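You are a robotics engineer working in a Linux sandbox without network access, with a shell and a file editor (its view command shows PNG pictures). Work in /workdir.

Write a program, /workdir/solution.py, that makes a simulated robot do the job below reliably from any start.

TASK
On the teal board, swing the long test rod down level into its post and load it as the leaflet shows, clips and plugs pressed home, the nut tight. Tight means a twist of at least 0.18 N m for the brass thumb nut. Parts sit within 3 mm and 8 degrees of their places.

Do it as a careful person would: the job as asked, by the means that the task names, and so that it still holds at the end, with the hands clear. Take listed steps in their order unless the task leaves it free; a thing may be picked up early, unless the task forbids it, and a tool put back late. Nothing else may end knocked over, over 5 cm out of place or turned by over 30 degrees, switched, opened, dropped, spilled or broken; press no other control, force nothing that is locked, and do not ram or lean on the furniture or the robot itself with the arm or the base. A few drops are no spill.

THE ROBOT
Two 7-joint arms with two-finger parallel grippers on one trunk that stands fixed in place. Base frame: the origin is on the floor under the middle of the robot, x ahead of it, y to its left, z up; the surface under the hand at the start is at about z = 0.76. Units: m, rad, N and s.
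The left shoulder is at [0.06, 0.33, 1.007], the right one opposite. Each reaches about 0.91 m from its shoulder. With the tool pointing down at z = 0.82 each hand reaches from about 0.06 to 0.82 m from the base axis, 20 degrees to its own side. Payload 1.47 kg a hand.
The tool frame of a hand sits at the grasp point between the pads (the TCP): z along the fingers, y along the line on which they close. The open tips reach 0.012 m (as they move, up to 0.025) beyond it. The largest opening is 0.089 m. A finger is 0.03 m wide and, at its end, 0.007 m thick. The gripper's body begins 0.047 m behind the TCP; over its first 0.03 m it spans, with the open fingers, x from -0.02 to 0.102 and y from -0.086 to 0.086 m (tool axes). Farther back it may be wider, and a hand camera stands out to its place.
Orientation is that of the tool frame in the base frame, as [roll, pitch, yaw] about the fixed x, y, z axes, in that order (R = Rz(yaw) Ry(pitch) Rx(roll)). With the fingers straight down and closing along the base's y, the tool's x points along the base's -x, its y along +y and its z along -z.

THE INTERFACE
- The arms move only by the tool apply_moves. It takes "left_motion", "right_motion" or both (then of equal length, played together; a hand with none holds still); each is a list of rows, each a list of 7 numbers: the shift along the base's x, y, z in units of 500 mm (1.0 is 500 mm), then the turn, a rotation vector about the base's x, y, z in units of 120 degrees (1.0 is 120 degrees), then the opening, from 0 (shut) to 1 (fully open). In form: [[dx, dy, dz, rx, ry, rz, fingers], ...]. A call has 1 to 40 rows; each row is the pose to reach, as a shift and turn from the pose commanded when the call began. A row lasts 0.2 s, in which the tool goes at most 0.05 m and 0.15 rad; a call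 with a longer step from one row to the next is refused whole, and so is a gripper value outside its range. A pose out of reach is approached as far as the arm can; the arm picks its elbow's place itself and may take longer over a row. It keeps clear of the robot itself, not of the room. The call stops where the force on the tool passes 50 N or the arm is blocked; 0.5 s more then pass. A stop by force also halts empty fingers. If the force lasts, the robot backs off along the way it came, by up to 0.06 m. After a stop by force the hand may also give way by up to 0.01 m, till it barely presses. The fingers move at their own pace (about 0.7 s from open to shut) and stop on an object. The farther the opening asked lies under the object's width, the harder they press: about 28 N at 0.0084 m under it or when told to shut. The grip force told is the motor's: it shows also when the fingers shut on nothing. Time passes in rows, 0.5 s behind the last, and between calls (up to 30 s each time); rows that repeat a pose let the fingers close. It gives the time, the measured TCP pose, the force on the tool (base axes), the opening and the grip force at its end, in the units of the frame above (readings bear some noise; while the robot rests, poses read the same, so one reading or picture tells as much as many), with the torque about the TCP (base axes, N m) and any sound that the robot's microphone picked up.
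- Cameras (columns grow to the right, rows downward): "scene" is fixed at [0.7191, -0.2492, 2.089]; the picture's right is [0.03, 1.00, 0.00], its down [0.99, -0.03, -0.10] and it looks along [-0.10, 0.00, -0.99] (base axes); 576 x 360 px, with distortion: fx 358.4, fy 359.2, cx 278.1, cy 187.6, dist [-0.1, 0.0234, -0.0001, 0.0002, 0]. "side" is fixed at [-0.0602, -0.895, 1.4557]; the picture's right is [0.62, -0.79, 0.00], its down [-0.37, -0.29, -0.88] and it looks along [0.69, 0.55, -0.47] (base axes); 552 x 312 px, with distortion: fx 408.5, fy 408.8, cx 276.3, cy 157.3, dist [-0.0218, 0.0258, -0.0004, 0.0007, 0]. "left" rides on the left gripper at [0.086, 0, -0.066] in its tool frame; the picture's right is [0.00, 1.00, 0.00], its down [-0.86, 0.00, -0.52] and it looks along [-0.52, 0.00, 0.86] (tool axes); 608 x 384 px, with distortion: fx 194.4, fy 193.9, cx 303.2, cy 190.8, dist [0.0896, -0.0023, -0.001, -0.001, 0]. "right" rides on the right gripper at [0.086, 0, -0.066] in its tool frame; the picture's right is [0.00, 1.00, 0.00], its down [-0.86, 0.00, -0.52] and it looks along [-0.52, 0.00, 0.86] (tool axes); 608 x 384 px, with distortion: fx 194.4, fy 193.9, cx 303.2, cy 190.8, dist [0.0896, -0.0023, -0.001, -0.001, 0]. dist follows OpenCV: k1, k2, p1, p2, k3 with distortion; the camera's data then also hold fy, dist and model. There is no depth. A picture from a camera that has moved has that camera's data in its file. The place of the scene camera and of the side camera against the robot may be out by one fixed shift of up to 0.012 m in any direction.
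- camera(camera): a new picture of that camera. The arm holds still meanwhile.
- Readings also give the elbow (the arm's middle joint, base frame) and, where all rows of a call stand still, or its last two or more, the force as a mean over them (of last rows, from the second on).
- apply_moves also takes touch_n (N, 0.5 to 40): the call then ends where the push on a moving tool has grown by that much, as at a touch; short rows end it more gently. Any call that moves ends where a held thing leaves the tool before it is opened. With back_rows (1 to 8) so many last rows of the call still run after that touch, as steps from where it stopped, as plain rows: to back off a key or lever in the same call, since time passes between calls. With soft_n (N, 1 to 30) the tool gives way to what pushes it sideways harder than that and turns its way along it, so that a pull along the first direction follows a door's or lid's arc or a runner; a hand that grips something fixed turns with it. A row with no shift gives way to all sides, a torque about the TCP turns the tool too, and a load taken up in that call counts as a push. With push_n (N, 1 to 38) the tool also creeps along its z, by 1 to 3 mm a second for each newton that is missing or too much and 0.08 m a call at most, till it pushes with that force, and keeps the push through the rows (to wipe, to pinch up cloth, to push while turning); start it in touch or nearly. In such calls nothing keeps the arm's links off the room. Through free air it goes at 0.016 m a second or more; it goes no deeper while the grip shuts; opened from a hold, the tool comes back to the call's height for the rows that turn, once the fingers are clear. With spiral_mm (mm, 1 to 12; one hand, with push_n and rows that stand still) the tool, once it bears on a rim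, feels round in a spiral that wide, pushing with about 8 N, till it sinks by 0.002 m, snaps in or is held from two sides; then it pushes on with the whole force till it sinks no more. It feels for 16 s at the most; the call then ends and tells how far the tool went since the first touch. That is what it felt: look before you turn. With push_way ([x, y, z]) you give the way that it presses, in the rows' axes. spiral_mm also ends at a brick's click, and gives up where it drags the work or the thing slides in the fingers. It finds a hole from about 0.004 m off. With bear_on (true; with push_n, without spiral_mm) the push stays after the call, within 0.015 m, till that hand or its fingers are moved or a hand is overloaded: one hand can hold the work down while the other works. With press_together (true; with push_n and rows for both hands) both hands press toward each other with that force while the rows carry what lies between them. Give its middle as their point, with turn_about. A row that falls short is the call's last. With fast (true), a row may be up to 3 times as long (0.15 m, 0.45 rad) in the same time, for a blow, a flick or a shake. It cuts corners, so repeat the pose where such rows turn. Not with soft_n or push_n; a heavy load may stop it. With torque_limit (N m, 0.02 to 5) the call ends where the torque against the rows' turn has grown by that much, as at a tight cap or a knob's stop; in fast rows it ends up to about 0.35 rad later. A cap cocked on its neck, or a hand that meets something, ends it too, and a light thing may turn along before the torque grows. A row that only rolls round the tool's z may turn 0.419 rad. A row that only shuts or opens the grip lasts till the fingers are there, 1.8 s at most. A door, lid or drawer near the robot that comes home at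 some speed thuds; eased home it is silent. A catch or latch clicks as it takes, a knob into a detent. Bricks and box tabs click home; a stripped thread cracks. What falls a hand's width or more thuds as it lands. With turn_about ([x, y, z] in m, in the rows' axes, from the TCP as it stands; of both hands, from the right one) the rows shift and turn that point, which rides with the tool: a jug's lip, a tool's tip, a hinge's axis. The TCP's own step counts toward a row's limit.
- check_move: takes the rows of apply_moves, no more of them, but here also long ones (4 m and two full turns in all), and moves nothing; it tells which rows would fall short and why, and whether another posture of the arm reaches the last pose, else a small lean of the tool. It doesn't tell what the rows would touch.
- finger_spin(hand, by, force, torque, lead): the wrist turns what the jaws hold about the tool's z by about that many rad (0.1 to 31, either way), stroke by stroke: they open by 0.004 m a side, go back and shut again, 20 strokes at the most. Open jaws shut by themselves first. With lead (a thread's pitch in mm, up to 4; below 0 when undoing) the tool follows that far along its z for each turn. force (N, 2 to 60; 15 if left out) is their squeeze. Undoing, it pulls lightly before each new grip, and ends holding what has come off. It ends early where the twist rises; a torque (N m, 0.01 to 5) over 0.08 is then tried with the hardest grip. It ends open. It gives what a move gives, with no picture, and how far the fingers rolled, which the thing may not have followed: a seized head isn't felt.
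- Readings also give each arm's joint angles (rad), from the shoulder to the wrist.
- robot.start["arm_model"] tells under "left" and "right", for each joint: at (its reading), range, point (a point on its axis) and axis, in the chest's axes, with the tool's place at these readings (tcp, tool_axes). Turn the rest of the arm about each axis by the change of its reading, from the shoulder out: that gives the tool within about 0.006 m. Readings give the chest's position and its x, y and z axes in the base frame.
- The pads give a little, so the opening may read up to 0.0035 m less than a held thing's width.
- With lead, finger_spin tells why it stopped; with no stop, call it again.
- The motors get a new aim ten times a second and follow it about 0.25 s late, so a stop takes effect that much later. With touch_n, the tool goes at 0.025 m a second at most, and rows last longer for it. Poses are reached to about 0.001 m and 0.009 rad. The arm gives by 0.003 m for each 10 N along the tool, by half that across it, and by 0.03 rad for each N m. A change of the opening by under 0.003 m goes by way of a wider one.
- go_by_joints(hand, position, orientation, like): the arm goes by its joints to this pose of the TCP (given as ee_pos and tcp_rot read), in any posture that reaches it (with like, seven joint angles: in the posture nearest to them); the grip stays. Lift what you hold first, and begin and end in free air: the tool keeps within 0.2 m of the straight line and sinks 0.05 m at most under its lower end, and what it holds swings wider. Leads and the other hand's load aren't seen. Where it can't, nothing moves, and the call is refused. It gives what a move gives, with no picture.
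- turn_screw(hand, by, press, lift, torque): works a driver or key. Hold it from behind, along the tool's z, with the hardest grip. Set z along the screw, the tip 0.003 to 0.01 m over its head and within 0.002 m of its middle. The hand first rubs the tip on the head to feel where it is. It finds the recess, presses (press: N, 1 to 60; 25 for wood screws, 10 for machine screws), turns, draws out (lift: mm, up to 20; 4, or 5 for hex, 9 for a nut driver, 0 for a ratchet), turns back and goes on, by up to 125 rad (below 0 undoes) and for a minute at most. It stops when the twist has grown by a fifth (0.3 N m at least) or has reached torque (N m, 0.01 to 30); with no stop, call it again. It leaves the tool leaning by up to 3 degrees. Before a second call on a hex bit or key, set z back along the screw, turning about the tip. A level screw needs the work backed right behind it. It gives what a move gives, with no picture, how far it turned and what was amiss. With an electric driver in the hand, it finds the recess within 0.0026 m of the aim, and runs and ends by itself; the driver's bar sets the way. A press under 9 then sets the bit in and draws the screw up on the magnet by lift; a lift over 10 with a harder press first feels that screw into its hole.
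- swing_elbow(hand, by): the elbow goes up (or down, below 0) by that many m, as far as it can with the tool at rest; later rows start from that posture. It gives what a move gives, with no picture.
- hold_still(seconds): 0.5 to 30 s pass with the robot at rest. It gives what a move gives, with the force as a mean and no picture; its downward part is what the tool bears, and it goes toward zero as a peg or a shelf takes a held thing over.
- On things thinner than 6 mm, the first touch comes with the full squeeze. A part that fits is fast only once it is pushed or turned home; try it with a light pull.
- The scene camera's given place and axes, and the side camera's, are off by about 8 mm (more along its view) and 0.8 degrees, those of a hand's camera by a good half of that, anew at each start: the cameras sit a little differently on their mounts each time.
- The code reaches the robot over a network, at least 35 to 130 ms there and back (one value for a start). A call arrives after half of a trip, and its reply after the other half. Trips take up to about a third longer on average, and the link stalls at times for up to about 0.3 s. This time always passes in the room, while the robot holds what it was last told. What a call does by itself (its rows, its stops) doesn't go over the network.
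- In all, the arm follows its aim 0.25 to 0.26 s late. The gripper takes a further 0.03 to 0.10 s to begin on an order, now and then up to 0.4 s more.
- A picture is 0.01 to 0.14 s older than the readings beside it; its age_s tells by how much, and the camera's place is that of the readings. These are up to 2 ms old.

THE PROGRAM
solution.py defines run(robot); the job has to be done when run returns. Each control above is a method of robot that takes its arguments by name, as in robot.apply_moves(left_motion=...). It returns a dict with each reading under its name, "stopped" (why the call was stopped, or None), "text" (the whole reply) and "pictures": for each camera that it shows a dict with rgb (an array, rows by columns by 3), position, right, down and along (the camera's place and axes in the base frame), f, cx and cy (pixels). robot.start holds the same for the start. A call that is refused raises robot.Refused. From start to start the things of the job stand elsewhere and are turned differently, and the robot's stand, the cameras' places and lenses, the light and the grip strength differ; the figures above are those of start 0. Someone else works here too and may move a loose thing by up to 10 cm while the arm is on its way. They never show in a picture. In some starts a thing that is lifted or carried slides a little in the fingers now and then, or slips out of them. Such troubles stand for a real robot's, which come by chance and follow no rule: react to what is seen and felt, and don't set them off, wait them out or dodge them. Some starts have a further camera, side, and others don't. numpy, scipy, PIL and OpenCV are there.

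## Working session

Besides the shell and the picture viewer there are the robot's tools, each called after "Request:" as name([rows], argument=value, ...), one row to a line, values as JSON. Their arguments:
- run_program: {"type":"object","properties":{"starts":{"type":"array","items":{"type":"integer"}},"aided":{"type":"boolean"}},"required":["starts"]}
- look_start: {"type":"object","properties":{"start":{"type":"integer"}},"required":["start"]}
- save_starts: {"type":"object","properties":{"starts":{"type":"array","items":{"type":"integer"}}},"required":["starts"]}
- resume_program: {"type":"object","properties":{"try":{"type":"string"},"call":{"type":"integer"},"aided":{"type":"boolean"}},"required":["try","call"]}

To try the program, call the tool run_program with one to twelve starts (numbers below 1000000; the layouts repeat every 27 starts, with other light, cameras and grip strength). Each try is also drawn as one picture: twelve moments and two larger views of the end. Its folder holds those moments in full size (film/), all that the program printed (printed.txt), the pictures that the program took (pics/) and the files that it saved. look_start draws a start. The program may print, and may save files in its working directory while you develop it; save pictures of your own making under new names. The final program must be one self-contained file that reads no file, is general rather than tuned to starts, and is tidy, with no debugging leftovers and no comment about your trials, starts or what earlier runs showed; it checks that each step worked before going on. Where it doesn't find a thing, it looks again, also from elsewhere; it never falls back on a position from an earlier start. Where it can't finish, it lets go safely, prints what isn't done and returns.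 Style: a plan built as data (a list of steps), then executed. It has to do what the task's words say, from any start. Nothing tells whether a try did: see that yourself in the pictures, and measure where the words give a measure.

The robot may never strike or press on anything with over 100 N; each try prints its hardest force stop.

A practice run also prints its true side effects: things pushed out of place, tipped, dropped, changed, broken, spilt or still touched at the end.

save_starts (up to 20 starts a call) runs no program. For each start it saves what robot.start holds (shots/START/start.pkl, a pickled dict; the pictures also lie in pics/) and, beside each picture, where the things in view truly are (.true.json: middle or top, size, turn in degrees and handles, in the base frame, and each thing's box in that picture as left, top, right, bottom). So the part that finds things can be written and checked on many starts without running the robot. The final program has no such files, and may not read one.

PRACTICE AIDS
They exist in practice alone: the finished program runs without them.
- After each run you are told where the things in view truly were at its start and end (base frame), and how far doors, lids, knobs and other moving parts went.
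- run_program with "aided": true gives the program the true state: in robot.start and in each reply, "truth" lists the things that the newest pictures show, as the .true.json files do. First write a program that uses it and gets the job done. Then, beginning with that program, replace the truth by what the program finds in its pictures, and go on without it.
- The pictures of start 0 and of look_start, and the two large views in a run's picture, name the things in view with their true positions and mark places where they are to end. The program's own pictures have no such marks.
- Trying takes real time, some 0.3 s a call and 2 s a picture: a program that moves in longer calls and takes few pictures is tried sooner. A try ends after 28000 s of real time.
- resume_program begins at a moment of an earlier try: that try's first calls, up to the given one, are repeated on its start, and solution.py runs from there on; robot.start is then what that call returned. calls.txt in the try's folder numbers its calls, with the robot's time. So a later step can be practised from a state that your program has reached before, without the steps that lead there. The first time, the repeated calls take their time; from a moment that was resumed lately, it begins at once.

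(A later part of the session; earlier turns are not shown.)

```bash
cd /workdir; cat dev/s3_vis.py dev/s4_models.py dev/s5_parts.py
```

```text
# ---------------------------------------------------------------- models and pictures

def tube(diameter, along, axis=2, at=(0, 0, 0)):
    """A cylinder along one axis (sizes in mm), as a matrix that maps the unit cylinder onto it."""
    R = np.roll(np.eye(3), 2 - axis, axis=1)
    centre = np.array(at, float) + R[:, 2] * np.mean(along)
    return pose(centre * MM, R * [diameter, diameter, abs(along[1] - along[0])] * MM / 2)


def open_share(points, eye, boxes=(), tubes=()):
    """How much of the line from the eye to each point is free before it meets a solid (1 if all of it)."""
    share = np.ones(len(points))
    for solids, is_round in ((boxes, False), (tubes, True)):
        if len(solids) == 0 or len(points) == 0:
            continue
        into = np.linalg.inv(solids)
        start = points @ into[:, :3, :3].swapaxes(1, 2) + into[:, None, :3, 3]
        way = (eye - points) @ into[:, :3, :3].swapaxes(1, 2)
        way = np.where(np.abs(way) < 1e-9, 1e-9, way)
        middle, half = -start / way, 1 / np.abs(way)
        if is_round:
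            a = (way[..., :2] ** 2).sum(-1)
            mid = -(start[..., :2] * way[..., :2]).sum(-1) / a
            square = mid ** 2 - ((start[..., :2] ** 2).sum(-1) - 1) / a
            middle[..., :2] = mid[..., None]
            half[..., :2] = np.where(square > 0, np.sqrt(np.abs(square)), -1)[..., None]
        enter, leave = (middle - half).max(-1), (middle + half).min(-1)
        share = np.minimum(share, np.where(np.maximum(enter, 0) < np.minimum(leave, 1), 1 - leave, 1).min(0))
    return share


def hidden(points, eye, boxes=(), tubes=()):
    return open_share(points, eye, boxes, tubes) < 1


class Shape:
    """A thing made of boxes and cylinders, with the edges that a camera can see on it."""

    def __init__(self, boxes=(), tubes=(), loops=(), rounding=0.0, spacing=1.5):
        self.boxes, self.tubes = np.reshape(boxes, (-1, 4, 4)), np.reshape(tubes, (-1, 4, 4))
        self.rounding, self.spacing = rounding * MM, spacing * MM
        edges = [edge for B in self.boxes for edge in self.box_edges(B)]
        edges += [self.ring(C, end, False) for C in self.tubes for end in (-1, 1)]
        edges += [edge for kind, M in loops for edge in (
            [self.ring(M, 1, True)] if kind == "ring" else self.face_edges(M))]
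        points, tangents, a, b, radii = map(np.concatenate, zip(*edges))
        step = radii[:, None] + 0.2 * MM
        left, right, beyond = (self.contains(points + step * way) for way in (a - 0.5 * b, b - 0.5 * a, a + b))
        real = (left == right) | beyond | ((a * b).sum(1) > 0.9)
        self.points, self.tangents, self.face_a, self.face_b, self.radii = (v[real] for v in (points, tangents, a, b, radii))
        self.cores = [self.shrunk(S, by) for S, by in ((self.boxes, 0.3 * self.rounding + 5e-5), (self.tubes, 5e-5))]
        outer = self.points + unit(self.face_a + self.face_b) * self.radii[:, None]
        self.hull = outer[::2]

    def contains(self, points):
        return np.any([np.abs(apply(np.linalg.inv(B), points)).max(1) < 1 for B in self.boxes] + [np.zeros(len(points), bool)], 0)

    @staticmethod
    def shrunk(solids, by):
        out = solids.copy()
        out[:, :3, :3] *= 1 - by / np.linalg.norm(solids[:, :3, :3], axis=1, keepdims=True)
        return out

    def run(self, middle, half, a, b, radius):
        count = max(1, int(2 * np.linalg.norm(half) / self.spacing))
        points = middle + ((np.arange(count) + 0.5) / count * 2 - 1)[:, None] * half
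        return (points, *(np.tile(v, (count, 1)) for v in (unit(half), a, b)), np.full(count, radius))

    def box_edges(self, B):
        axes, r = unit(B[:3, :3].T), self.rounding
        halves = B[:3, :3].T - r * axes
        return [self.run(B[:3, 3] + s * halves[i - 1] + t * halves[i - 2], halves[i], s * axes[i - 1], t * axes[i - 2], r)
                for i in range(3) for s in (-1, 1) for t in (-1, 1)]

    def face_edges(self, B):
        up = unit(B[:3, 2])
        return [self.run(B[:3, 3] + B[:3, 2] + s * B[:3, 1 - i], B[:3, i], up, up, 0.0) for i in range(2) for s in (-1, 1)]

    def ring(self, C, end, flat):
        count = int(2 * np.pi * np.linalg.norm(C[:3, 0]) / self.spacing)
        angles = np.arange(count) * 2 * np.pi / count
        out = np.outer(np.cos(angles), C[:3, 0]) + np.outer(np.sin(angles), C[:3, 1])
        up = np.tile(unit(C[:3, 2]) * end, (count, 1))
        return C[:3, 3] + end * C[:3, 2] + out, np.cross(up, unit(out)), up, up if flat else unit(out), np.zeros(count)

    def outline(self, eye):
        """Visible edge points, their tangents and outward normals, and which of them lie on the silhouette."""
        view = unit(eye - self.points)
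        a, b = (view * self.face_a).sum(1), (view * self.face_b).sum(1)
        out = unit(np.cross(self.tangents, view) + 1e-9)
        bisector = unit(self.face_a + self.face_b)
        out *= np.where((out * bisector).sum(1) < 0, -1, 1)[:, None]
        rim = np.minimum(a, b) < 0.05
        points = self.points + np.where(rim[:, None], out, bisector) * self.radii[:, None]
        keep = np.maximum(a, b) > 0.05
        found = [(points[keep], self.tangents[keep], out[keep], rim[keep], np.where(rim[:, None], out, bisector)[keep])]
        for C in self.tubes:
            x, y, _ = apply(np.linalg.inv(C), eye)
            for s in (-1, 1) if np.hypot(x, y) > 1.2 else ():
                angle = np.arctan2(y, x) + s * np.arccos(1 / np.hypot(x, y))
                side = C[:3, 0] * np.cos(angle) + C[:3, 1] * np.sin(angle)
                points, tangents, out, _, _ = self.run(C[:3, 3] + side, C[:3, 2], unit(side), side, 0.0)
                found.append((points, tangents, out, np.ones(len(points), bool), out))
        points, tangents, out, rim, lift = map(np.concatenate, zip(*found))
        seen = ~hidden(points + lift * 0.25 * MM, eye, *self.cores)
        points, tangents, out, rim = points[seen], tangents[seen], out[seen], rim[seen]
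        beyond = points + out * 0.7 * MM
        rim &= ~hidden(beyond, 2 * beyond - eye, *self.cores)
        return points, tangents, out, rim


class Picture:
    """A camera picture; `carrier @ mount()` is the camera's pose (x right, y down, z along the view)."""

    def __init__(self, data, carrier=None, mount=None):
        self.rgb = np.asarray(data["rgb"])[..., :3].astype(np.float32)
        given = pose(data["position"], axes_from(data["along"], np.array(data["down"])))
        self.carrier = given if carrier is None else carrier
        self.mount = mount or (lambda: np.eye(4))
        self.focal = np.float32([data["f"], data.get("fy", data["f"])])
        self.centre = np.float32([data["cx"], data["cy"]])
        self.lens = np.float32(data.get("dist", np.zeros(5)))
        self.tones = cv2.GaussianBlur(np.sqrt(self.rgb + 6) * 16, (0, 0), 0.6)
        self.furnish([], [])

    def furnish(self, blockers, known):
        """Say which boxes may hide things in this picture, and which (shape, pose) pairs explain edges in it."""
        self.blockers, self.known, self.layers = np.reshape(blockers, (-1, 4, 4)), known, {}

    @property
    def camera(self):
        return self.carrier @ self.mount()

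    @property
    def eye(self):
        return self.camera[:3, 3]

    def pixels(self, local):
        """Pixel positions of points given in the camera's frame."""
        x, y = np.moveaxis(np.clip(local[..., :2] / np.maximum(local[..., 2:], 1e-3), -2.5, 2.5), -1, 0)
        k1, k2, p1, p2, k3 = self.lens
        r = x * x + y * y
        radial = 1 + r * (k1 + r * (k2 + r * k3))
        bent = [x * radial + 2 * p1 * x * y + p2 * (r + 2 * x * x), y * radial + p1 * (r + 2 * y * y) + 2 * p2 * x * y]
        return np.stack(bent, -1) * self.focal + self.centre

    def project(self, points):
        return self.pixels(apply(inverse(self.camera), points))

    def rays(self, pixels):
        K = np.array([[self.focal[0], 0, self.centre[0]], [0, self.focal[1], self.centre[1]], [0, 0, 1]], float)
        stop = (cv2.TERM_CRITERIA_COUNT, 20, 0)
        flat = cv2.undistortPointsIter(np.reshape(pixels, (-1, 1, 2)).astype(float), K, self.lens, None, None, stop)[:, 0]
        return unit(np.c_[flat, np.ones(len(flat))]) @ self.camera[:3, :3].T

    def inside(self, pixels, border=3):
        return ((pixels > border) & (pixels < np.array(self.rgb.shape[1::-1]) - 1 - border)).all(-1)

    def sees(self, points):
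        return self.inside(self.project(points)) & ~hidden(points, self.eye, self.blockers)


def sample(image, pixels):
    """Values of an image at an array of pixel positions."""
    flat = np.reshape(pixels, (-1, 2)).astype(np.float32)
    padded = np.resize(flat, (len(flat) // 1000 + 1, 1000, 2))
    values = cv2.remap(image, padded, None, cv2.INTER_LINEAR, borderMode=cv2.BORDER_REPLICATE)
    return values.reshape(-1, *image.shape[2:])[:len(flat)].reshape(np.shape(pixels)[:-1] + image.shape[2:])


def contour(picture, shape, T, blocked=True):
    """The shape's edges as the picture should show them: model points, pixels, pixel normals, silhouette flags."""
    local = inverse(picture.camera) @ T
    points, tangents, out, rim = shape.outline(inverse(local)[:3, 3])
    at = picture.pixels(apply(local, points))
    along = picture.pixels(apply(local, points + tangents * MM)) - at
    normals = unit(along[:, ::-1] * [1, -1] + 1e-9)
    outward = ((picture.pixels(apply(local, points + out * MM)) - at) * normals).sum(1)
    normals *= np.where(outward < 0, -1, 1)[:, None]
    keep = picture.inside(at) & (np.linalg.norm(along, axis=1) > 0.3 * np.abs(outward))
    if blocked:
        keep &= ~hidden(apply(T, points), picture.eye, picture.blockers)
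    return points[keep], at[keep], normals[keep], rim[keep]


def find_edges(image, at, normals, reach):
    """Along each normal, the offset (pixels) and strength of the likeliest edge within reach."""
    step = max(0.5, reach / 12)
    offsets = np.arange(-np.ceil(reach / step) - 2, np.ceil(reach / step) + 3) * step
    grid = at[:, None] + offsets[None, :, None] * normals[:, None]
    across = normals[:, None, ::-1] * [1, -1]
    values = sum(sample(image, grid + s * across) for s in (-1, 0, 1)).reshape(len(at), len(offsets), -1) / 3
    slope = np.linalg.norm(values[:, 2:] - values[:, :-2], axis=2) / (2 * step)
    before, here, after = slope[:, :-2], slope[:, 1:-1], slope[:, 2:]
    peaks = np.where((here >= before) & (here > after), here, 0)
    best = np.argmax(np.sqrt(peaks) * np.exp(-(offsets[2:-2] / reach) ** 2), 1)
    rows = np.arange(len(at))
    a, b, c = before[rows, best], here[rows, best], after[rows, best]
    return offsets[2:-2][best] + step * np.clip(0.5 * (a - c) / (a - 2 * b + c - 1e-6), -1, 1), peaks[rows, best]


def align(views, place, spread, reaches, layer=None):
    """Fit parameters so that model edges fall on picture edges.

    views: (picture, shape) pairs. place(x, i): pose of view i's shape in its camera's frame.
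    spread: prior standard deviations of x about zero. layer: a colour mask to follow instead of the tones.
    """
    x, spread = np.zeros(len(spread)), np.asarray(spread, float)
    for reach in reaches:
        rows, misses, weights = [], [], []
        for i, (picture, shape) in enumerate(views):
            local = place(x, i)
            points, at, normals, rim = contour(picture, shape, picture.camera @ local, not getattr(shape, "own", False))
            if layer:
                points, at, normals, rim = points[rim], at[rim], normals[rim], rim[rim]
            if len(points) < 4:
                continue
            miss, strength = find_edges(layer(picture) * 100 if layer else picture.tones, at, normals, reach)
            moved = picture.pixels(np.array([apply(place(x + d, i), points) for d in np.eye(len(x)) * 1e-5]))
            rows.append(((moved - at) * normals).sum(2).T / 1e-5)
            misses.append(miss)
            weights.append(np.clip(strength / 8, 0, 1) ** 2 * np.where(rim, 1, 0.5))
        if not rows:
            break
        J, miss, weight = np.vstack(rows), np.concatenate(misses), np.concatenate(weights)
        change = np.zeros(len(x))
        for scale in (1.0, 0.5, 0.3, 0.2):
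            w = weight / (1 + ((miss - J @ change) / max(0.35, reach * scale)) ** 2) / max(1.0, reach / 2) ** 2
            change = np.linalg.solve(J.T * w @ J + np.diag(spread ** -2.0), J.T @ (w * miss) - x / spread ** 2)
        x = x + change
    return x


def ramp(values, low, high):
    return np.clip((values - low) / (high - low), 0, 1)


def per_picture(compute):
    """Keep what a function of a picture has worked out with that picture."""
    def kept(picture, *arguments):
        if (compute, arguments) not in picture.layers:
            picture.layers[compute, arguments] = compute(picture, *arguments)
        return picture.layers[compute, arguments]
    return kept


@per_picture
def colours(picture):
    """Hue (degrees), saturation and brightness of a picture, balanced so that its light greys are neutral and near 1."""
    rgb = cv2.GaussianBlur(picture.rgb, (0, 0), 0.7)
    flat = rgb[::4, ::4].reshape(-1, 3)
    greys = flat[(np.ptp(flat, axis=1) < 0.22 * flat.max(1)) & (flat.max(1) < 250)]
    greys = greys[greys.sum(1) >= np.median(greys.sum(1))] if len(greys) > 50 else flat
    hsv = cv2.cvtColor((rgb / (np.median(greys, axis=0) + 1)).astype(np.float32), cv2.COLOR_RGB2HSV)
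    hsv[..., 1] *= hsv[..., 2] / (hsv[..., 2] + 0.04)
    return np.moveaxis(hsv, -1, 0)


def tint(saturation, *bands):
    """A layer that is near 1 where a picture has at least this saturation and a hue in one of the (middle, spread) bands."""
    @per_picture
    def layer(picture):
        h, s, _ = colours(picture)
        hues = [ramp(np.abs((h - hue + 180) % 360 - 180), 1.4 * spread, 0.8 * spread) for hue, spread in bands]
        return np.max(hues, axis=0) * ramp(s, 0.6 * saturation, 1.3 * saturation)
    return layer


@per_picture
def slate(picture):
    """A layer that is near 1 where a picture is dark grey."""
    _, s, v = colours(picture)
    return ramp(s, 0.3, 0.18) * ramp(v, 0.85, 0.6)


TEAL, RED, GREEN, BLUE = tint(0.25, (185, 17)), tint(0.32, (1, 11)), tint(0.26, (137, 20)), tint(0.42, (218, 13))
BRASS, ORANGE_AND_LIME = tint(0.32, (49, 12)), tint(0.4, (25, 9), (78, 13))

# ---------------------------------------------------------------- the kit (mm; board frame: origin under the board's middle, on the floor)

def about(size, middle=0.0):
    return middle - size / 2, middle + size / 2


def block(size, at, heights):
    return box(about(size[0], at[0]), about(size[1], at[1]), heights)


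SIGNS = list(itertools.product((-1, 1), repeat=2))
SLAB = block((280, 660), (0, 0), (760, 772))
PLATE = block((150, 390), (35, 0), (772, 778))
POST_SOCKET = block((24.5, 30.2), (20, 75), (778, 792))
PLUG_SOCKET = block((20.3, 34.3), (-20, -165), (778, 792))
POST_HOLDER = block((18, 24), (30, -260), (772, 788))
HOLDERS = [block((12.8, 28.1), (-60, -270), (772, 785.7)), block((4.4, 20), (-90, -180), (772, 786.2)),
           block((4.5, 28), (50, 260), (772, 790)), POST_HOLDER]
CORNERS = [box((35 + a * x0, 35 + a * 83.7), (b * y0, b * y1), (772, 777))
           for a, b in SIGNS for x0, y0, y1 in ((76, 177.5, 196.3), (57.7, 196.3, 203.6))]
PEGS = [tube(6.6, (772, 775.7), at=(x, y, 0)) for x, y in ((-90, -100), (-90, 100), (-90, 180), (-45, 270))]
PEG_BOXES = np.array(PEGS)
BOARD = Shape([SLAB, PLATE, POST_SOCKET, PLUG_SOCKET] + HOLDERS + CORNERS, PEGS, spacing=4,
              loops=[("face", block((4.4, 19.2), (-20, -165), (778, 792)))])

PIVOT = pose([0.020, -0.135, 0.857])
MOTOR = [box((27, 66), (-172, -93), (778, 912)), box((34, 108), (-192, -98), (815, 925)),
         box((8, 30), (-145, -125), (847, 867)), box((-12, 75), (-192, -160), (778, 785)),
         box((42, 108), (-75, 105), (-32, 32), pose([0, -0.128, 0.905]) @ turn(X, 38))]
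ROD_BOXES = [box((-2, 2), (-12, 304), (-8, 8))] + [box((-6.5, 6.5), about(3, s), (2.5, 5.5)) for s in (126, 152, 262, 296)]
ROD_RAISED = 54.8
LEAFLET = pose([0.186, 0.298, 0.760])
SHEET = turn(Y, 28) @ pose(R=axes_from(-X, Z))
EASEL = box((-212, 212), (0, 302), (-110, 2), SHEET)
EASEL_AT_MOST = box((-275, 275), (-30, 302), (-110, 40), SHEET)
PRINT = Shape(loops=[("face", box((106, 197.5), (33.5, 69), (0, 1), SHEET))], spacing=3)
RISER_LEG = Shape(tubes=[tube(22, (760, 836), at=(182, -99, 0)), tube(38, (760, 766), at=(182, -99, 0))], spacing=3)
ROOM = [box((-175, 700), (-1200, 560), (660, 760)), box((200, 900), (520, 1200), (660, 1000)),
        box((155, 600), (-620, -70), (836, 858)), *RISER_LEG.tubes,
        box((205, 600), (-620, -70), (760, 836)), box((163, 600), (-620, -420), (760, 900)),
        box((175, 212), (-270, -190), (858, 888)), box((186, 200), (-420, -60), (858, 868)),
        box((225, 600), (-620, -70), (858, 920)), box((192, 310), (-75, -12), (845, 890)),
        box((270, 400), (-160, 10), (858, 972))]


UPRIGHT, ON_SIDE, ON_END = [np.eye(4)], [turn(X, 90), turn(X, -90)], [turn(Y, 90), turn(Y, -90)]


class Part:
    """A loose part. Its frame has the origin under its middle, x along its length and z up as it is fitted.

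    holds: where fingers may grip it, as (turn of the closing line from y, width, half length, heights), in mm.
    seat: its place in the board's frame. entry: how far (mm) it goes in from the first touch.
    rests: the ways in which it can be put down. push: the force (N) that presses it home.
    proud: how far (mm) above its seat the hand may leave it, to be pressed home from above.
    """

    def __init__(self, name, colour, shape, holds=(), seat=None, entry=0, rests=UPRIGHT, push=0, proud=0):
        self.name, self.colour, self.shape, self.holds = name, colour, shape, holds
        self.seat, self.entry, self.rests, self.push, self.proud = seat, entry * MM, rests, push, proud * MM
        self.is_round = len(shape.boxes) == 0
        self.turns = np.array([turn(Z, a) for a in range(0, 360, 15 if self.is_round else 180)])
        rounded = [C @ turn(Z, a) @ np.diag([0.97, 0.42, 1, 1]) for C in shape.tubes for a in (0, 45, 90, 135)]
        self.solids = np.reshape(list(shape.boxes) + rounded, (-1, 4, 4))
        self.middle = (shape.hull.max(0) + shape.hull.min(0)) / 2
        self.bulk = self.solids[np.argmax(np.abs(np.linalg.det(self.solids))), :3, 3]

    def overturned(self, T):
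        """The pose in which its bulk is where it is in T, but the other way up."""
        return T @ pose(self.bulk) @ turn(X, 180) @ pose(-self.bulk)

    def differ(self, A, B):
        """Distance (m) and angle (degrees) between two of its poses, its symmetry allowed for."""
        cosine = A[:3, 2] @ B[:3, 2] if self.is_round else min(A[:3, 2] @ B[:3, 2], abs(A[:3, 0] @ B[:3, 0]))
        return np.linalg.norm(apply(A, self.middle) - apply(B, self.middle)), np.degrees(np.arccos(min(1.0, cosine)))


def seat(x, y, z):
    return pose(np.array([x, y, z]) * MM) @ turn(Z, 90)


def bore(diameter, height):
    """The two rims of a hole along z."""
    return [("ring", tube(diameter, (0, height)) @ turn(X, flip)) for flip in (0, 180)]


def disc(name, colour, diameter, height, z, entry):
    shape = Shape(tubes=[tube(diameter, (0, height))], loops=bore(9, height))
    holds = [(a, diameter, 1, (0, height)) for a in range(0, 180, 15)]
    return Part(name, colour, shape, holds, seat(20, 145, z), entry)


POST = Part("rest post", BLUE,
            Shape([block((14, 8), (0, 0), (0, 14)), block((21.7, 17.6), (0, 0), (14, 69))]
                  + [box(about(21.7), (s * 3, s * 8.8), (69, 81.5)) for s in (1, -1)], rounding=0.5),
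            [(0, 17.6, 10, (55, 75)), (90, 21.7, 8, (55, 75))], seat(20, 75, 779), 14, ON_SIDE + ON_END, push=12)
LEVEL = Part("bubble level", ORANGE_AND_LIME,
             Shape([box(about(44), about(15.7), (12, 18))]
                   + [box(about(20), (s * 3.8, s * 7.85), (0, 12)) for s in (1, -1)]
                   + [box((s * 16, s * 22), about(15.7), (18, 29)) for s in (1, -1)],
                   [tube(10.2, about(32), 0, (0, 0, 23.3))], rounding=0.7),
             [(0, 15.7, 10, (5, 18)), (90, 44, 7, (13, 28))], seat(20, 5, 853.3), 12, UPRIGHT + ON_SIDE, push=12)
SADDLE = Part("weight saddle", None,
              Shape([box(about(28), about(22), (17, 25))] + [box(about(28), (s * 2.35, s * 11), (0, 17)) for s in (1, -1)],
                    [tube(7.7, (25, 69.5))], rounding=0.4),
              [(0, 22, 13, (4, 25)), (90, 28, 10, (14, 25))], seat(20, 145, 849), 17, UPRIGHT + ON_SIDE + ON_END, push=12)
LARGE = disc("large weight", slate, 52, 12, 874, 44.5)
MEDIUM = disc("medium weight", RED, 40, 10.5, 886, 32.5)
SMALL = disc("small weight", GREEN, 29.6, 10, 896.5, 22)
WEIGHTS = [LARGE, MEDIUM, SMALL]
NUT = Part("thumb nut", BRASS, Shape(tubes=[tube(25.6, (3.5, 14)), tube(16, (0, 3.5))], loops=bore(8.5, 14)),
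           [(a, 25.5, 1, (3.5, 14)) for a in range(0, 180, 15)], seat(20, 145, 906.5), 12, proud=6.9)
PLUG = Part("power plug", RED,
            Shape([box(about(27.5), about(12.5), (12.3, 36))]
                  + [box((s * 3, s * 9), about(2.8), (0, 12.3)) for s in (1, -1)], rounding=1.2),
            [(0, 12.5, 12, (14, 35)), (90, 27.5, 5, (14, 35))], seat(-20, -165, 780), 12, ON_SIDE, push=25, proud=4.5)
PARTS = [POST, LEVEL, SADDLE, LARGE, MEDIUM, SMALL, NUT, PLUG]
POST_IN_HOLDER = seat(30, -260, 773)
ROD_END = Part("test rod", None, Shape([box((-2, 2), (222, 303), (-8, 8))] + ROD_BOXES[-2:]))
```

```bash
cd /workdir; cat dev/s6_find.py
```

```text
# ---------------------------------------------------------------- finding parts in pictures

SIDES = np.array([turn(axis, angle)[:3, :3] for axis, angle in ((X, 0), (X, 90), (Y, 90), (X, 180))])
TABLE_AREA = (-0.18, 0.33), (-0.52, 0.54)


@per_picture
def depths(picture):
    """For each pixel, how far the camera can see (along its axis) before one of the blockers."""
    rows, columns = np.array(picture.rgb.shape[:2]) // 4
    rays = picture.rays(np.dstack(np.meshgrid(np.arange(columns), np.arange(rows))) * 4 + 1.5)
    far = open_share(picture.eye + rays, picture.eye, picture.blockers) * (rays @ picture.camera[:3, 2])
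    far = cv2.resize(np.float32(far).reshape(rows, columns), picture.rgb.shape[1::-1], interpolation=cv2.INTER_NEAREST)
    return cv2.copyMakeBorder(far[2:-2, 2:-2], 2, 2, 2, 2, cv2.BORDER_CONSTANT, value=0)


@per_picture
def strange_edges(picture):
    """The edges that nothing known explains, as strength times (cos, sin) of twice their direction."""
    gx, gy = (cv2.Sobel(picture.tones, cv2.CV_32F, 1 - i, i, scale=1 / 8) for i in (0, 1))
    doubled = np.dstack([(gx * gx - gy * gy).sum(2), 2 * (gx * gy).sum(2)])
    power = np.hypot(doubled[..., 0], doubled[..., 1]) + 1e-6
    slope = np.sqrt(power)
    noise = 1.5 * np.median(slope)
    strength = ramp(slope, noise, noise + 5) * ramp(slope / cv2.dilate(slope, np.ones((3, 3))), 0.55, 0.9)
    for shape, T in picture.known:
        _, at, normals, _ = contour(picture, shape, T)
        along = normals[:, ::-1] * [1, -1] * 0.6 * shape.spacing * picture.focal[0] / np.linalg.norm(picture.eye - T[:3, 3] - shape.points.mean(0))
        cv2.polylines(strength, np.int32(np.round(np.stack([at - along, at + along], 1))), False, 0, 2)
    return doubled * (strength / power)[..., None]


@per_picture
def edge_field(picture, blur):
    field = cv2.GaussianBlur(strange_edges(picture), (0, 0), blur) * (1.5 * blur)
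    return field / np.maximum(np.hypot(field[..., :1], field[..., 1:]), 1)


@per_picture
def clutter(picture):
    """A layer that is high at strange edges of things darker or lighter than what lies around them."""
    brightness = colours(picture)[2]
    around = cv2.medianBlur(np.uint8(np.clip(brightness, 0, 2) * 120), 31) / np.float32(120)
    unlike = cv2.dilate(ramp(np.abs(np.log((brightness + 0.03) / (around + 0.03))), 0.15, 0.4), np.ones((3, 3)))
    return np.hypot(*np.moveaxis(strange_edges(picture), -1, 0)) * unlike * (depths(picture) > 0.08)


@functools.lru_cache(None)
def outlines(part, count=96):
    """Directions all round a part, and for each so many of its visible edge points, their steps and silhouette flags."""
    k = np.arange(500) + 0.5
    z = 1 - k / 250
    directions = np.c_[np.sqrt(1 - z * z) * np.cos(2.4 * k), np.sqrt(1 - z * z) * np.sin(2.4 * k), z]
    table = []
    for direction in directions:
        points, tangents, out, rim = part.shape.outline(part.middle + 0.17 * direction)
        steps = tangents * np.sign((np.cross(tangents, direction) * out).sum(1, keepdims=True))
        picks = np.int32((np.arange(count) + 0.5) * len(points) / count)
        table.append(np.c_[points, steps * part.shape.spacing * len(points) / count, rim][picks])
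    return np.float32(directions), np.float32(table)


def support(picture, edges, local, blur, colour=None):
    """For each camera-frame pose with its table of edges: the length (pixels) that the picture bears out, and that in view."""
    turned = np.float32(local[:, :3, :3].swapaxes(1, 2))
    points, steps, rim = edges[..., :3] @ turned + np.float32(local[:, None, :3, 3]), edges[..., 3:6] @ turned, edges[..., 6]
    at, depth = picture.pixels(points), np.maximum(points[..., 2], 1e-3)
    ny, nx = (s * (steps[..., i] - points[..., i] / depth * steps[..., 2]) / depth * picture.focal[i] for i, s in ((0, 1), (1, -1)))
    length = np.hypot(nx, ny) + 1e-6
    nx, ny = nx / length, ny / length
    length *= (sample(depths(picture), at) > depth - 0.004) * (0.6 + 0.4 * rim)
    field = sample(edge_field(picture, blur), at)
    found = field[..., 0] * (nx * nx - ny * ny) + field[..., 1] * 2 * nx * ny
    if colour:
        paint, reach = cv2.GaussianBlur(colour(picture), (0, 0), 0.7 * blur), np.stack([nx, ny], -1) * (1 + blur)
        found = 0.6 * found + 0.8 * rim * (sample(paint, at - reach) - sample(paint, at + reach))
    return (found * length).sum(1), length.sum(1)


def match(pictures, part, poses, tolerance, stride=1):
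    """How well the pictures show a part in each of these poses: a score, and the share of its edges that they bear out."""
    directions, table = outlines(part)
    found, length = np.zeros(len(poses)), np.zeros(len(poses))
    for picture in pictures:
        local = inverse(picture.camera) @ poses
        middles = local[:, :3, :3] @ part.middle + local[:, :3, 3]
        seen = np.nonzero(picture.inside(picture.pixels(middles), -20) & (middles[:, 2] > 0.02))[0]
        if len(seen):
            blur = max(1.0, round(tolerance * picture.focal[0] / np.median(middles[seen, 2]) * 2) / 2)
            for i in range(0, len(seen), 4000):
                some = seen[i:i + 4000]
                facing = np.argmax(np.float32(-middles[some, None] @ local[some, :3, :3])[:, 0] @ directions.T, 1)
                got = support(picture, table[facing, ::stride], local[some], min(blur, 6.0), part.colour)
                found[some] += got[0] * stride
                length[some] += got[1] * stride
    return found - 0.25 * length, found / (length + 20)


def ground(board, points):
    """The height of the table, the board or the stand's plate under each point."""
    x, y = np.moveaxis(apply(inverse(board), points)[..., :2], -1, 0)
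    return TABLE + 0.012 * ((abs(x) < 0.14) & (abs(y) < 0.33)) + 0.006 * ((abs(x - 0.035) < 0.075) & (abs(y) < 0.195))


def stirred(part, poses, twists):
    """Poses of a part, moved by twists[:, :3] and turned about its middle by twists[:, 3:]."""
    out = np.tile(np.eye(4), (len(twists), 1, 1))
    out[:, :3, :3] = Rotation.from_rotvec(twists[:, 3:]).as_matrix() @ poses[..., :3, :3]
    out[:, :3, 3] = poses[..., :3, 3] + twists[:, :3] + (poses[..., :3, :3] - out[:, :3, :3]) @ part.middle
    return out


def resting(part, board, poses):
    """Poses of a part, raised or lowered till it touches the ground."""
    hull = part.shape.hull[::len(part.shape.hull) // 60] @ poses[:, :3, :3].swapaxes(1, 2) + poses[:, None, :3, 3]
    out = poses.copy()
    out[:, 2, 3] += (ground(board, hull) - hull[..., 2]).max(1)
    return out


def likely_spots(pictures, part, board, area, taken):
    """The points in an area of the board's frame where the pictures show most of a part's colour, or of strange edges."""
    cell = 0.004
    x, y = np.meshgrid(*(np.arange(*span, cell) for span in area))
    points = apply(board, np.dstack([x, y, 0 * x]))
    points[..., 2] = ground(board, points) + 0.011
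    votes, views = np.zeros(x.shape), np.full(x.shape, 0.3)
    for picture in pictures:
        local = apply(inverse(picture.camera), points)
        at, depth = picture.pixels(local), np.maximum(local[..., 2], 1e-3)
        weight = (sample(depths(picture), at) > depth) * (depth > 0.02) * np.minimum(1, 0.3 / depth) ** 2
        shown = weight * sample(cv2.blur((part.colour or clutter)(picture), (3, 3)), at)
        shown, weight = (cv2.GaussianBlur(layer, (0, 0), 0.007 / cell) for layer in (shown, weight))
        votes += np.sqrt(shown * weight)
        views += weight
    heat = (votes / views) ** 2
    for middle in taken:
        heat[np.linalg.norm((points - middle) * [1, 1, 0.5], axis=2) < 0.023] = 0
    warm = heat > max(0.002, (0.3 if part.colour else 0.05) * heat.max())
    return points[warm][np.argsort(-heat[warm])][:1000]


def distinct(part, poses, scores, count, size):
    """The best poses, no two of them alike within about this size (m)."""
    order = np.argsort(-scores)[:30 * count]
    length = poses[order, :3, 0] * (not part.is_round)
    marks = np.c_[poses[order, :3, :3] @ part.middle + poses[order, :3, 3], 0.015 * poses[order, :3, 2],
                  0.008 * (length[:, :, None] * length[:, None]).reshape(-1, 9)]
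    kept = []
    while len(order) and len(kept) < count:
        kept.append(order[0])
        far = np.linalg.norm(marks - marks[0], axis=1) > size
        order, marks = order[far], marks[far]
    return poses[kept]


def climb(pictures, part, poses, vary):
    """The few best poses that ever finer random trials reach from these; vary(poses, twists) makes the trials."""
    rng = np.random.default_rng(0)
    for tolerance, keep, trials in ((3.0, 60, 60), (2.2, 24, 100), (1.4, 10, 200), (0.9, 6, 0)):
        scores = match(pictures, part, poses, tolerance * MM, 2 if tolerance > 2 else 1)[0]
        poses = distinct(part, poses, scores, keep, 0.003 + tolerance * MM)
        if trials:
            poses = np.repeat(poses, trials, 0)
            sizes = tolerance * MM * rng.choice([0, 0.4, 1], (len(poses), 1), p=[0.05, 0.45, 0.5])
            poses = vary(poses, rng.normal(size=(len(poses), 6)) * sizes * [1, 1, 1, 50, 50, 50])
    return poses


def search(pictures, part, board, spots):
    """The poses in which a part may lie on the ground near the spots, the likeliest first."""
    rng = np.random.default_rng(0)
    count = np.clip(60 * len(spots), 8000, 20000 if part.colour else 60000)
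    yaws = Rotation.from_euler("z", rng.uniform(0, 2 * np.pi, (count, 1))).as_matrix()
    poses = np.tile(np.eye(4), (count, 1, 1))
    poses[:, :3, :3] = yaws @ SIDES[rng.choice(4, count, p=[0.4, 0.35, 0.2, 0.05])]
    poses[:, :3, 3] = np.resize(spots, (count, 3)) - poses[:, :3, :3] @ part.middle
    leans = rng.normal(size=(count, 3)) * rng.choice([0, 0.45], (count, 1), p=[0.6, 0.4])

    def vary(poses, twists):
        twists[::2, 3:5] = 0
        return resting(part, board, stirred(part, poses, twists))
    return climb(pictures, part, resting(part, board, stirred(part, poses, np.c_[rng.normal(0, 0.003, (count, 3)), leans])), vary)


def sharpen(pictures, part, T, spread=(0.002,) * 3 + (0.1,) * 3, axes=np.eye(3)):
    """A part's pose, fitted closely to the edges in the pictures; spread: how free it is along and about the axes."""
    def moved(x):
        return nudged(T @ pose(part.middle), np.r_[axes @ x[:3], axes @ x[3:]]) @ pose(-part.middle)
    return moved(align([(p, part.shape) for p in pictures], lambda x, i: inverse(pictures[i].camera) @ moved(x), spread, (3, 2, 1.5, 1.5)))


def flattened(pictures, part, board, T):
    """The pose in which a part lies flat on the ground, if T is nearly that; else None."""
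    k = 2 if part.is_round else np.argmax(np.abs(T[2, :3]))
    lean = np.cross(T[:3, k] * np.sign(T[2, k]), Z)
    flat = resting(part, board, stirred(part, T, np.r_[0, 0, 0, lean][None]))[0]
    if np.linalg.norm(lean) > 0.13 or part.differ(flat, T)[0] > 0.004:
        return None
    return sharpen(pictures, part, flat, (0.002, 0.002, 1e-6, 1e-6, 1e-6, 0.1))


def in_seat(pictures, part, board, heights):
    """The pose of a part that stands squarely over its seat, at whichever of these heights the pictures show best."""
    poses = np.array([shifted(board @ part.seat, height * Z) for height in heights])
    T = poses[np.argmax(match(pictures, part, poses, 0.8 * MM)[0])]
    close = sharpen(pictures, part, T, (0.0005, 0.0005) + (1e-6,) * 4)
    return close if part.differ(close, T)[0] < 0.002 else T


def best_fit(pictures, part, board, spots, guess):
    """The pose of a part, on the ground near the spots or anywhere near the guess, that close pictures show best."""
    twists = np.random.default_rng(0).normal(size=(3000, 6)) * np.linspace(0, 1, 3000)[:, None] * ([0.007] * 3 + [0.25] * 3)
    poses = list(climb(pictures, part, stirred(part, guess, twists), functools.partial(stirred, part))[:1])
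    poses += list(search(pictures, part, board, spots)[:3]) if len(spots) else []
    poses = [sharpen(pictures, part, T) for T in poses]
    best = poses[np.argmax(match(pictures, part, np.array(poses), 0.6 * MM)[0])]
    poses.append(sharpen(pictures, part, part.overturned(best)))
    flat = [T for T in (flattened(pictures, part, board, T) for T in poses) if T is not None]
    if np.linalg.norm((best - board @ part.seat)[:2] @ np.r_[part.middle, 1]) < 0.01:
        flat.append(in_seat(pictures, part, board, np.arange(0, part.entry, 0.5 * MM)))
    scores = match(pictures, part, np.array(flat + poses), 0.6 * MM)[0]
    scores[:len(flat)] *= 1.12
    best = (flat + poses)[np.argmax(scores)]
    return part.overturned(best) if part in WEIGHTS and best[2, 2] < 0 else best


def fit_in_hand(picture, part, expected):
    """The pose of a part that may have slid and turned between the pads since it had the expected one.

    One picture hardly tells depth, so the part is taken to slide the way it hangs, or else across the view.
    """
    pads, middle = picture.carrier[:3, 1], apply(expected, part.middle)
    across = unit(np.cross(pads, middle - picture.eye))
    slide = unit(Z - pads * pads[2]) if abs(across[2]) > 0.5 else across
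    axes = np.column_stack([slide, pads, np.cross(slide, pads)])

    def merit(poses, tolerance):
        middles = poses[:, :3] @ np.r_[part.middle, 1]
        turned = Rotation.from_matrix(poses[:, :3, :3] @ expected[:3, :3].T).magnitude()
        odds = 1 - np.sqrt(np.linalg.norm(middles - middle, axis=1)) - 0.3 * np.sqrt(turned)
        return match([picture], part, poses, tolerance)[0] * np.linalg.norm(middles - picture.eye, axis=1) * odds
    poses = stirred(part, expected, np.array([np.r_[slide * s * MM, pads * np.radians(a)]
                                              for s in np.arange(-15, 15.1, 0.5) for a in range(-36, 37, 2)]))
    starts = [(expected, 1e-6)] + [(T, 0.03) for T in distinct(part, poses, merit(poses, 0.8 * MM), 3, 0.003)]
    poses = np.array([sharpen([picture], part, T, (0.002, 1e-6, 1e-6, 1e-6, play, 1e-6), axes) for T, play in starts])
    return poses[np.argmax(merit(poses, 0.6 * MM))]


def shown(picture, part, T):
    """How clearly a picture shows a part in a pose: about 1 if it is plainly there, under 0.5 if it isn't."""
    return match([picture], part, T[None], 0.8 * MM)[1][0] / (0.72 if part.colour else 0.41)
```

```bash
cd /workdir; cat dev/s7_eyes.py
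```

```text
# ---------------------------------------------------------------- finding the board

BOARD_FACE = Shape([block((280, 660), (0, 0), (771.7, 772))], spacing=5)


def planar(T, x):
    return nudged(T, np.array([x[0], x[1], 0, 0, 0, x[2]]))


def spot_board(pictures):
    """The board's rough pose: the rectangle that holds most of the teal that the pictures show. None if there is too little."""
    cell, best = 0.005, (0.0, None)
    u, v = np.meshgrid(np.arange(-80, 81) * cell, np.arange(-150, 151) * cell, indexing="ij")
    for yaw in range(-20, 21, 2):
        frame = pose([0.55, 0, 0]) @ turn(Z, yaw)
        ground = apply(frame, np.stack([u, v, np.full(u.shape, BOARD_TOP)], -1))
        teal = np.zeros(u.shape, np.float32)
        for picture in pictures:
            at = picture.project(ground)
            teal = np.maximum(teal, sample(TEAL(picture), at) * picture.inside(at))
        inside, around = (cv2.boxFilter(teal, -1, (133 + rim, 57 + rim), normalize=False, borderType=cv2.BORDER_CONSTANT)
                          for rim in (0, 8))
        score = (2 * inside - around) / (133 * 57)
        i = np.unravel_index(np.argmax(score), score.shape)
        best = max(best, (score[i], frame @ pose([u[i], v[i], 0])), key=lambda item: item[0])
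    if best[0] < 0.3:
        return None
    x = align([(p, BOARD_FACE) for p in pictures], lambda x, i: inverse(pictures[i].camera) @ planar(best[1], x),
              [0.02, 0.02, 0.05], (8, 5, 3), TEAL)
    return planar(best[1], x)


def spot_leaflet(pictures, board):
    """The leaflet's pose in the board's frame, from the grey plate printed in its corner. None if that isn't seen."""
    shifts = np.arange(-48, 49, 3) * MM
    poses = np.array([planar(LEAFLET, x) for x in itertools.product(shifts, shifts, np.radians(np.arange(-12, 13, 2)))])
    inwards = PRINT.points.mean(0) - PRINT.points[::2]
    inwards = unit(inwards - PRINT.tangents[::2] * (inwards * PRINT.tangents[::2]).sum(1, keepdims=True)) * 3.5 * MM
    contrast, count = np.zeros(len(poses)), np.full(len(poses), 20.0)
    for picture in pictures:
        local = inverse(picture.camera) @ board @ poses
        dark, light = ((PRINT.points[::2] + s * inwards) @ local[:, :3, :3].swapaxes(1, 2) + local[:, None, :3, 3] for s in (1, -1))
        at, beside, shade = picture.pixels(dark), picture.pixels(light), np.log(colours(picture)[2] + 0.05)
        seen = (dark[..., 2] > 0.05) & (sample(depths(picture), at) > 0.1)
        contrast += (np.clip(sample(shade, beside) - sample(shade, at), -0.5, 0.5) * seen).sum(1)
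        count += seen.sum(1)
    best = poses[np.argmax(contrast / count)]
    if (contrast / count).max() < 0.2:
        return None
    views = [(p, PRINT) for p in pictures if apply(inverse(p.camera) @ board @ best, PRINT.points)[:, 2].min() > 0.05]
    return planar(best, align(views, lambda x, i: inverse(views[i][0].camera) @ board @ planar(best, x), [0.005, 0.005, 0.05], (3, 2, 1.5)))


# ---------------------------------------------------------------- looking at the bench

OVERVIEWS = [("right", (-90, -90), (-0.15, 0.2), -90), ("right", (-30, -290), (0.1, -0.1), -180),
             ("right", (100, -260), (0.0, -0.45), -270), ("left", (-90, 130), (-0.15, -0.2), 90),
             ("left", (-20, 300), (0.1, 0.1), 180), ("left", (130, 130), (-0.1, 0.4), 270)]
OTHER_VIEWS = [("right", (0, -380), (-0.3, 0.0), -90), ("right", (135, -170), (0.0, -0.9), -270),
               ("right", (-40, -60), (-0.5, 0.0), -60), ("left", (40, 400), (-0.3, 0.0), 90),
               ("left", (150, -40), (0.0, 0.9), 270), ("left", (20, 100), (-0.5, 0.0), 60),
               ("left", (100, 290), (-0.2, -0.2), 130)]


def around(point):
    return point + np.random.default_rng(0).normal(0, 0.005, (100, 3))


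class Bench:
    """The arms, their cameras, and what is known of the things on the table."""

    def __init__(self, robot):
        self.robot = robot
        self.arms = self.left, self.right = [Arm(robot, side, self.obstacles) for side in ("left", "right")]
        self.mounts = {arm: CAMERA_MOUNT for arm in self.arms}
        self.board = None
        self.easel = LEAFLET @ EASEL_AT_MOST
        self.rod_angle = ROD_RAISED
        self.places = {}

    def other(self, arm):
        return self.left if arm is self.right else self.right

    def rod(self, angle):
        return self.board @ PIVOT @ turn(X, angle)

    def boxes(self, without=None):
        """Boxes round all that stands still, leaving out one part or the rod."""
        solids = [self.board @ np.concatenate([MOTOR, ROOM, [self.easel], BOARD.cores[0], PEGS])]
        solids += [[arm.chain.column for arm in self.arms]]
        solids += [] if without is ROD_END else [self.rod(self.rod_angle) @ np.array(ROD_BOXES)]
        return np.concatenate(solids + [T @ part.solids for part, T in self.places.items() if part is not without])

    def obstacles(self, arm):
        return np.concatenate([self.boxes(), self.other(arm).body()])

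    def furnish(self, picture, subject=None):
        picture.furnish(np.concatenate([picture.hand, self.boxes(subject)]), [(BOARD, self.board), (RISER_LEG, self.board)])

    def picture(self, arm, subject=None):
        """A picture from a hand's camera. The tool's place is the mean of the two readings that tell it."""
        data = self.robot.camera(camera=arm.side)["pictures"][arm.side]
        told = pose(data["position"], axes_from(data["along"], np.array(data["down"]))) @ inverse(CAMERA_MOUNT)
        tool = nudged(told, offset(told, arm.tool) / 2)
        picture = Picture(data, tool, lambda: self.mounts[arm])
        picture.arm, picture.hand = arm, tool @ hand_boxes(arm.opening)[:11]
        if self.board is None:
            picture.furnish(picture.hand, [])
        else:
            self.furnish(picture, subject)
        return picture

    def park(self, arm):
        if not arm.parked:
            arm.travel(arm.home, rest=0)

    def viewpoints(self, arms, subject, target, distance, rating):
        """(arm, tool pose) pairs from which a camera has a free view of a point, the best first.

        rating(yaws, ways) gives the cost of each hand yaw with its way from the point to the camera.
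        """
        grid = np.array(list(itertools.product(range(0, 360, 20), (-30, -15, 0, 15, 30, 50, 70), (4, 16, 30), (1, 1.25, 1.6, 2.1))))
        tools = np.array([attitude(yaw, lean) for yaw, lean in grid[:, :2]])
        cameras, off = tools @ CAMERA_MOUNT, np.radians(grid[:, 2:3])
        ways = cameras[:, :3, 1] * np.sin(off) - cameras[:, :3, 2] * np.cos(off)
        eyes = target + ways * distance * grid[:, 3:]
        tools[:, :3, 3] = eyes - cameras[:, :3, 3]
        base = rating(grid[:, 0], ways) + 3 * (grid[:, 3] - 1) + (grid[:, 1] / 60) ** 2 + (grid[:, 2] / 45) ** 2
        boxes, walls, queue = self.boxes(), self.boxes(subject), []
        rim = target + 0.016 * np.array([X, -X, Y, -Y, 0.3 * Z]) + 0.004 * Z
        covered = hidden(rim, rim[-1] + MM * Z, walls)
        for i in np.argsort(base):
            while queue and queue[0][0] < base[i]:
                yield queue.pop(0)[1:]
            cost = base[i] + 6 * (hidden(rim, eyes[i], walls) & ~covered).mean()
            if cost > base[i] + 3 or gaps(tools[i] @ hand_boxes(FULL_OPENING), boxes, 0.02).min() < 1.2 * MARGIN:
                continue
            for arm in arms:
                q = arm.chain.posture(tools[i])
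                if q is not None and gaps(arm.chain.link_boxes(q), boxes).min() > 1.2 * MARGIN:
                    effort = 0.25 * np.abs(q - arm.read("joint angles")).max() + 3 * max(0.0, 0.3 - arm.chain.slack(q))
                    effort += np.linalg.norm(target[:2] - arm.chain.points[0, :2]) + 0.3 * (not self.other(arm).parked)
                    queue = sorted(queue + [(cost + effort, arm, tools[i])], key=lambda item: item[0])
        yield from (item[1:] for item in queue)

    def look(self, subject, target, distance, rating, arms=None):
        """A picture of a point from the best viewpoint that a hand can get to."""
        for arm, tool in itertools.islice(self.viewpoints(arms or self.arms, subject, target, distance, rating), 6):
            try:
                self.park(self.other(arm))
                arm.prepare(FULL_OPENING)
                arm.travel(tool)
            except Trouble:
                continue
            return self.picture(arm, subject)
        raise Trouble("no camera could be brought to a view")

    def overviews(self, views, subject=None):
        """Wide pictures, each given as (hand, point on the board in mm, slant of the view, yaw of the hand)."""
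        pictures = []
        for side, point, slant, yaw in views:
            def rating(yaws, ways):
                return 12 * (1 - ways @ unit([*slant, 1])) + 4 * (1 - np.cos(np.radians(yaws - yaw)))
            target = apply(self.board, [point[0] * MM, point[1] * MM, BOARD_TOP])
            with contextlib.suppress(Trouble):
                pictures.append(self.look(subject, target, 0.28, rating, [getattr(self, side)]))
        return pictures

    def calibrate(self, pictures):
        """Fit the board's pose and both camera mounts to the board's edges in the pictures."""
        for shape, reaches, layer in [(BOARD_FACE, (10, 6, 4, 3), TEAL), (BOARD, (3, 2, 1.5, 1.5), None)]:
            board, known = self.board, {arm: offset(CAMERA_MOUNT, self.mounts[arm]) for arm in self.arms}

            def mount(x, arm):
                return nudged(CAMERA_MOUNT, known[arm] + (x[3:9] if arm is self.left else x[9:]))

            x = align([(p, shape) for p in pictures],
                      lambda x, i: inverse(pictures[i].carrier @ mount(x, pictures[i].arm)) @ planar(board, x),
                      [0.01, 0.01, 0.03] + ([0.008] * 3 + [0.012] * 3) * 2, reaches, layer)
            self.board, self.mounts = planar(board, x), {arm: mount(x, arm) for arm in self.arms}

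    def survey(self):
        """Find the board, set the cameras right by it, and see roughly where everything lies."""
        self.board, self.mounts = None, {arm: CAMERA_MOUNT for arm in self.arms}
        first = [self.picture(arm) for arm in self.arms]
        self.board = spot_board(first)
        if self.board is None:
            self.board = spot_board(first + [Picture(self.robot.camera(camera="scene")["pictures"]["scene"])])
        if self.board is None:
            for arm in self.arms:
                arm.straight(shifted(arm.tool, 0.04 * (Z + arm.sign * Y)), rest=2)
            raise Trouble("the teal board is not in view")
        self.places = {POST: self.board @ POST_IN_HOLDER}
        pictures = self.overviews(OVERVIEWS)
        if len(pictures) < 4:
            raise Trouble("the board could not be seen from enough sides")
        self.calibrate(first + pictures)
        self.places = {POST: self.board @ POST_IN_HOLDER}
        for picture in pictures:
            picture.furnish(picture.hand, [])
        leaflet = spot_leaflet([p for p in pictures if p.arm is self.left], self.board)
        self.easel = self.easel if leaflet is None else leaflet @ EASEL
        for picture in pictures:
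            self.furnish(picture)
        for part in (LEVEL, MEDIUM, SMALL, NUT, PLUG, LARGE, SADDLE):
            spots = self.spots(pictures, part)
            if len(spots):
                self.places[part] = search(pictures, part, self.board, spots)[0]

    def spots(self, pictures, part, near=None, misses=()):
        """Where on the table, or within some 15 cm of a point, the pictures hint at a part."""
        area = TABLE_AREA
        if near is not None:
            area = [np.clip(c, low, high) + np.array([-0.15, 0.15]) for c, (low, high) in zip(apply(inverse(self.board), near), area)]
        taken = [apply(T, other.middle) for other, T in self.places.items() if other is not part]
        return likely_spots(pictures, part, self.board, area, taken + list(misses))

    def leads(self, part):
        """Poses worth a close look: the last known one, then what ever wider searches turn up."""
        searches = [(OVERVIEWS, None), (OTHER_VIEWS, None)]
        if part in self.places:
            yield self.places[part]
            near = apply(self.places[part], part.middle)
            x, y, _ = apply(inverse(self.board), near) / MM
            side, sign = ("left", 1) if near[1] > 0 else ("right", -1)
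            searches.insert(0, ([(side, (x, y), (-0.3, 0), 90 * sign), (side, (x, y), (0, 0.4 * sign), 240 * sign)], near))
        for views, near in searches:
            pictures, misses = self.overviews(views, part), []
            for _ in range(2):
                spots = self.spots(pictures, part, near, misses)
                if len(spots):
                    guess = search(pictures, part, self.board, spots)[0]
                    misses.append(apply(guess, part.middle))
                    if max(shown(picture, part, guess) for picture in pictures) > 0.45:
                        yield guess

    def inspect(self, part, guess):
        """A part's exact pose, from two close pictures of the place where it is thought to be. None if it isn't there."""
        for _ in range(2):
            self.places[part], middle = guess, apply(guess, part.middle)
            first = self.look(part, middle, 0.13, lambda yaws, ways: 8 * (ways[:, 2] - 0.85) ** 2)
            guess = best_fit([first], part, self.board, around(middle), guess)
            if shown(first, part, guess) < 0.75:
                guess = best_fit([first], part, self.board, np.r_[self.spots([first], part, middle), around(middle)], guess)
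            if shown(first, part, guess) < 0.55:
                return None
            if np.linalg.norm(apply(guess, part.middle) - middle) < 0.03:
                break
        self.places[part], middle = guess, apply(guess, part.middle)
        edge_on = guess[:3, 2] * (part is NUT and abs(guess[2, 2]) < 0.8)

        def rating(yaws, ways):
            return 8 * (ways[:, 2] - 0.7) ** 2 + 6 * np.maximum(0, ways @ unit(first.eye - middle) - 0.55) + 10 * np.abs(ways @ edge_on)
        pictures = [first, self.look(part, middle, 0.13, rating)]
        T = best_fit(pictures, part, self.board, around(middle), guess)
        clear = [shown(picture, part, T) for picture in pictures]
        return T if min(clear) > 0.5 and np.mean(clear) > 0.7 else None

    def find(self, part):
        for guess in self.leads(part):
            with contextlib.suppress(Trouble):
                T = self.inspect(part, guess)
                if T is not None:
                    self.places[part] = T
                    return T
        self.places.pop(part, None)
        raise Trouble(f"the {part.name} is nowhere to be seen")

    def measure_rod(self, picture):
        """The rod's angle, from its free end in a picture."""
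        angles = np.arange(-2, 60, 0.1)
        poses = np.array([self.rod(angle) for angle in angles])
        best = np.argmax(match([picture], ROD_END, poses, 0.8 * MM)[0])
        return angles[best] if shown(picture, ROD_END, poses[best]) > 0.6 else None
```

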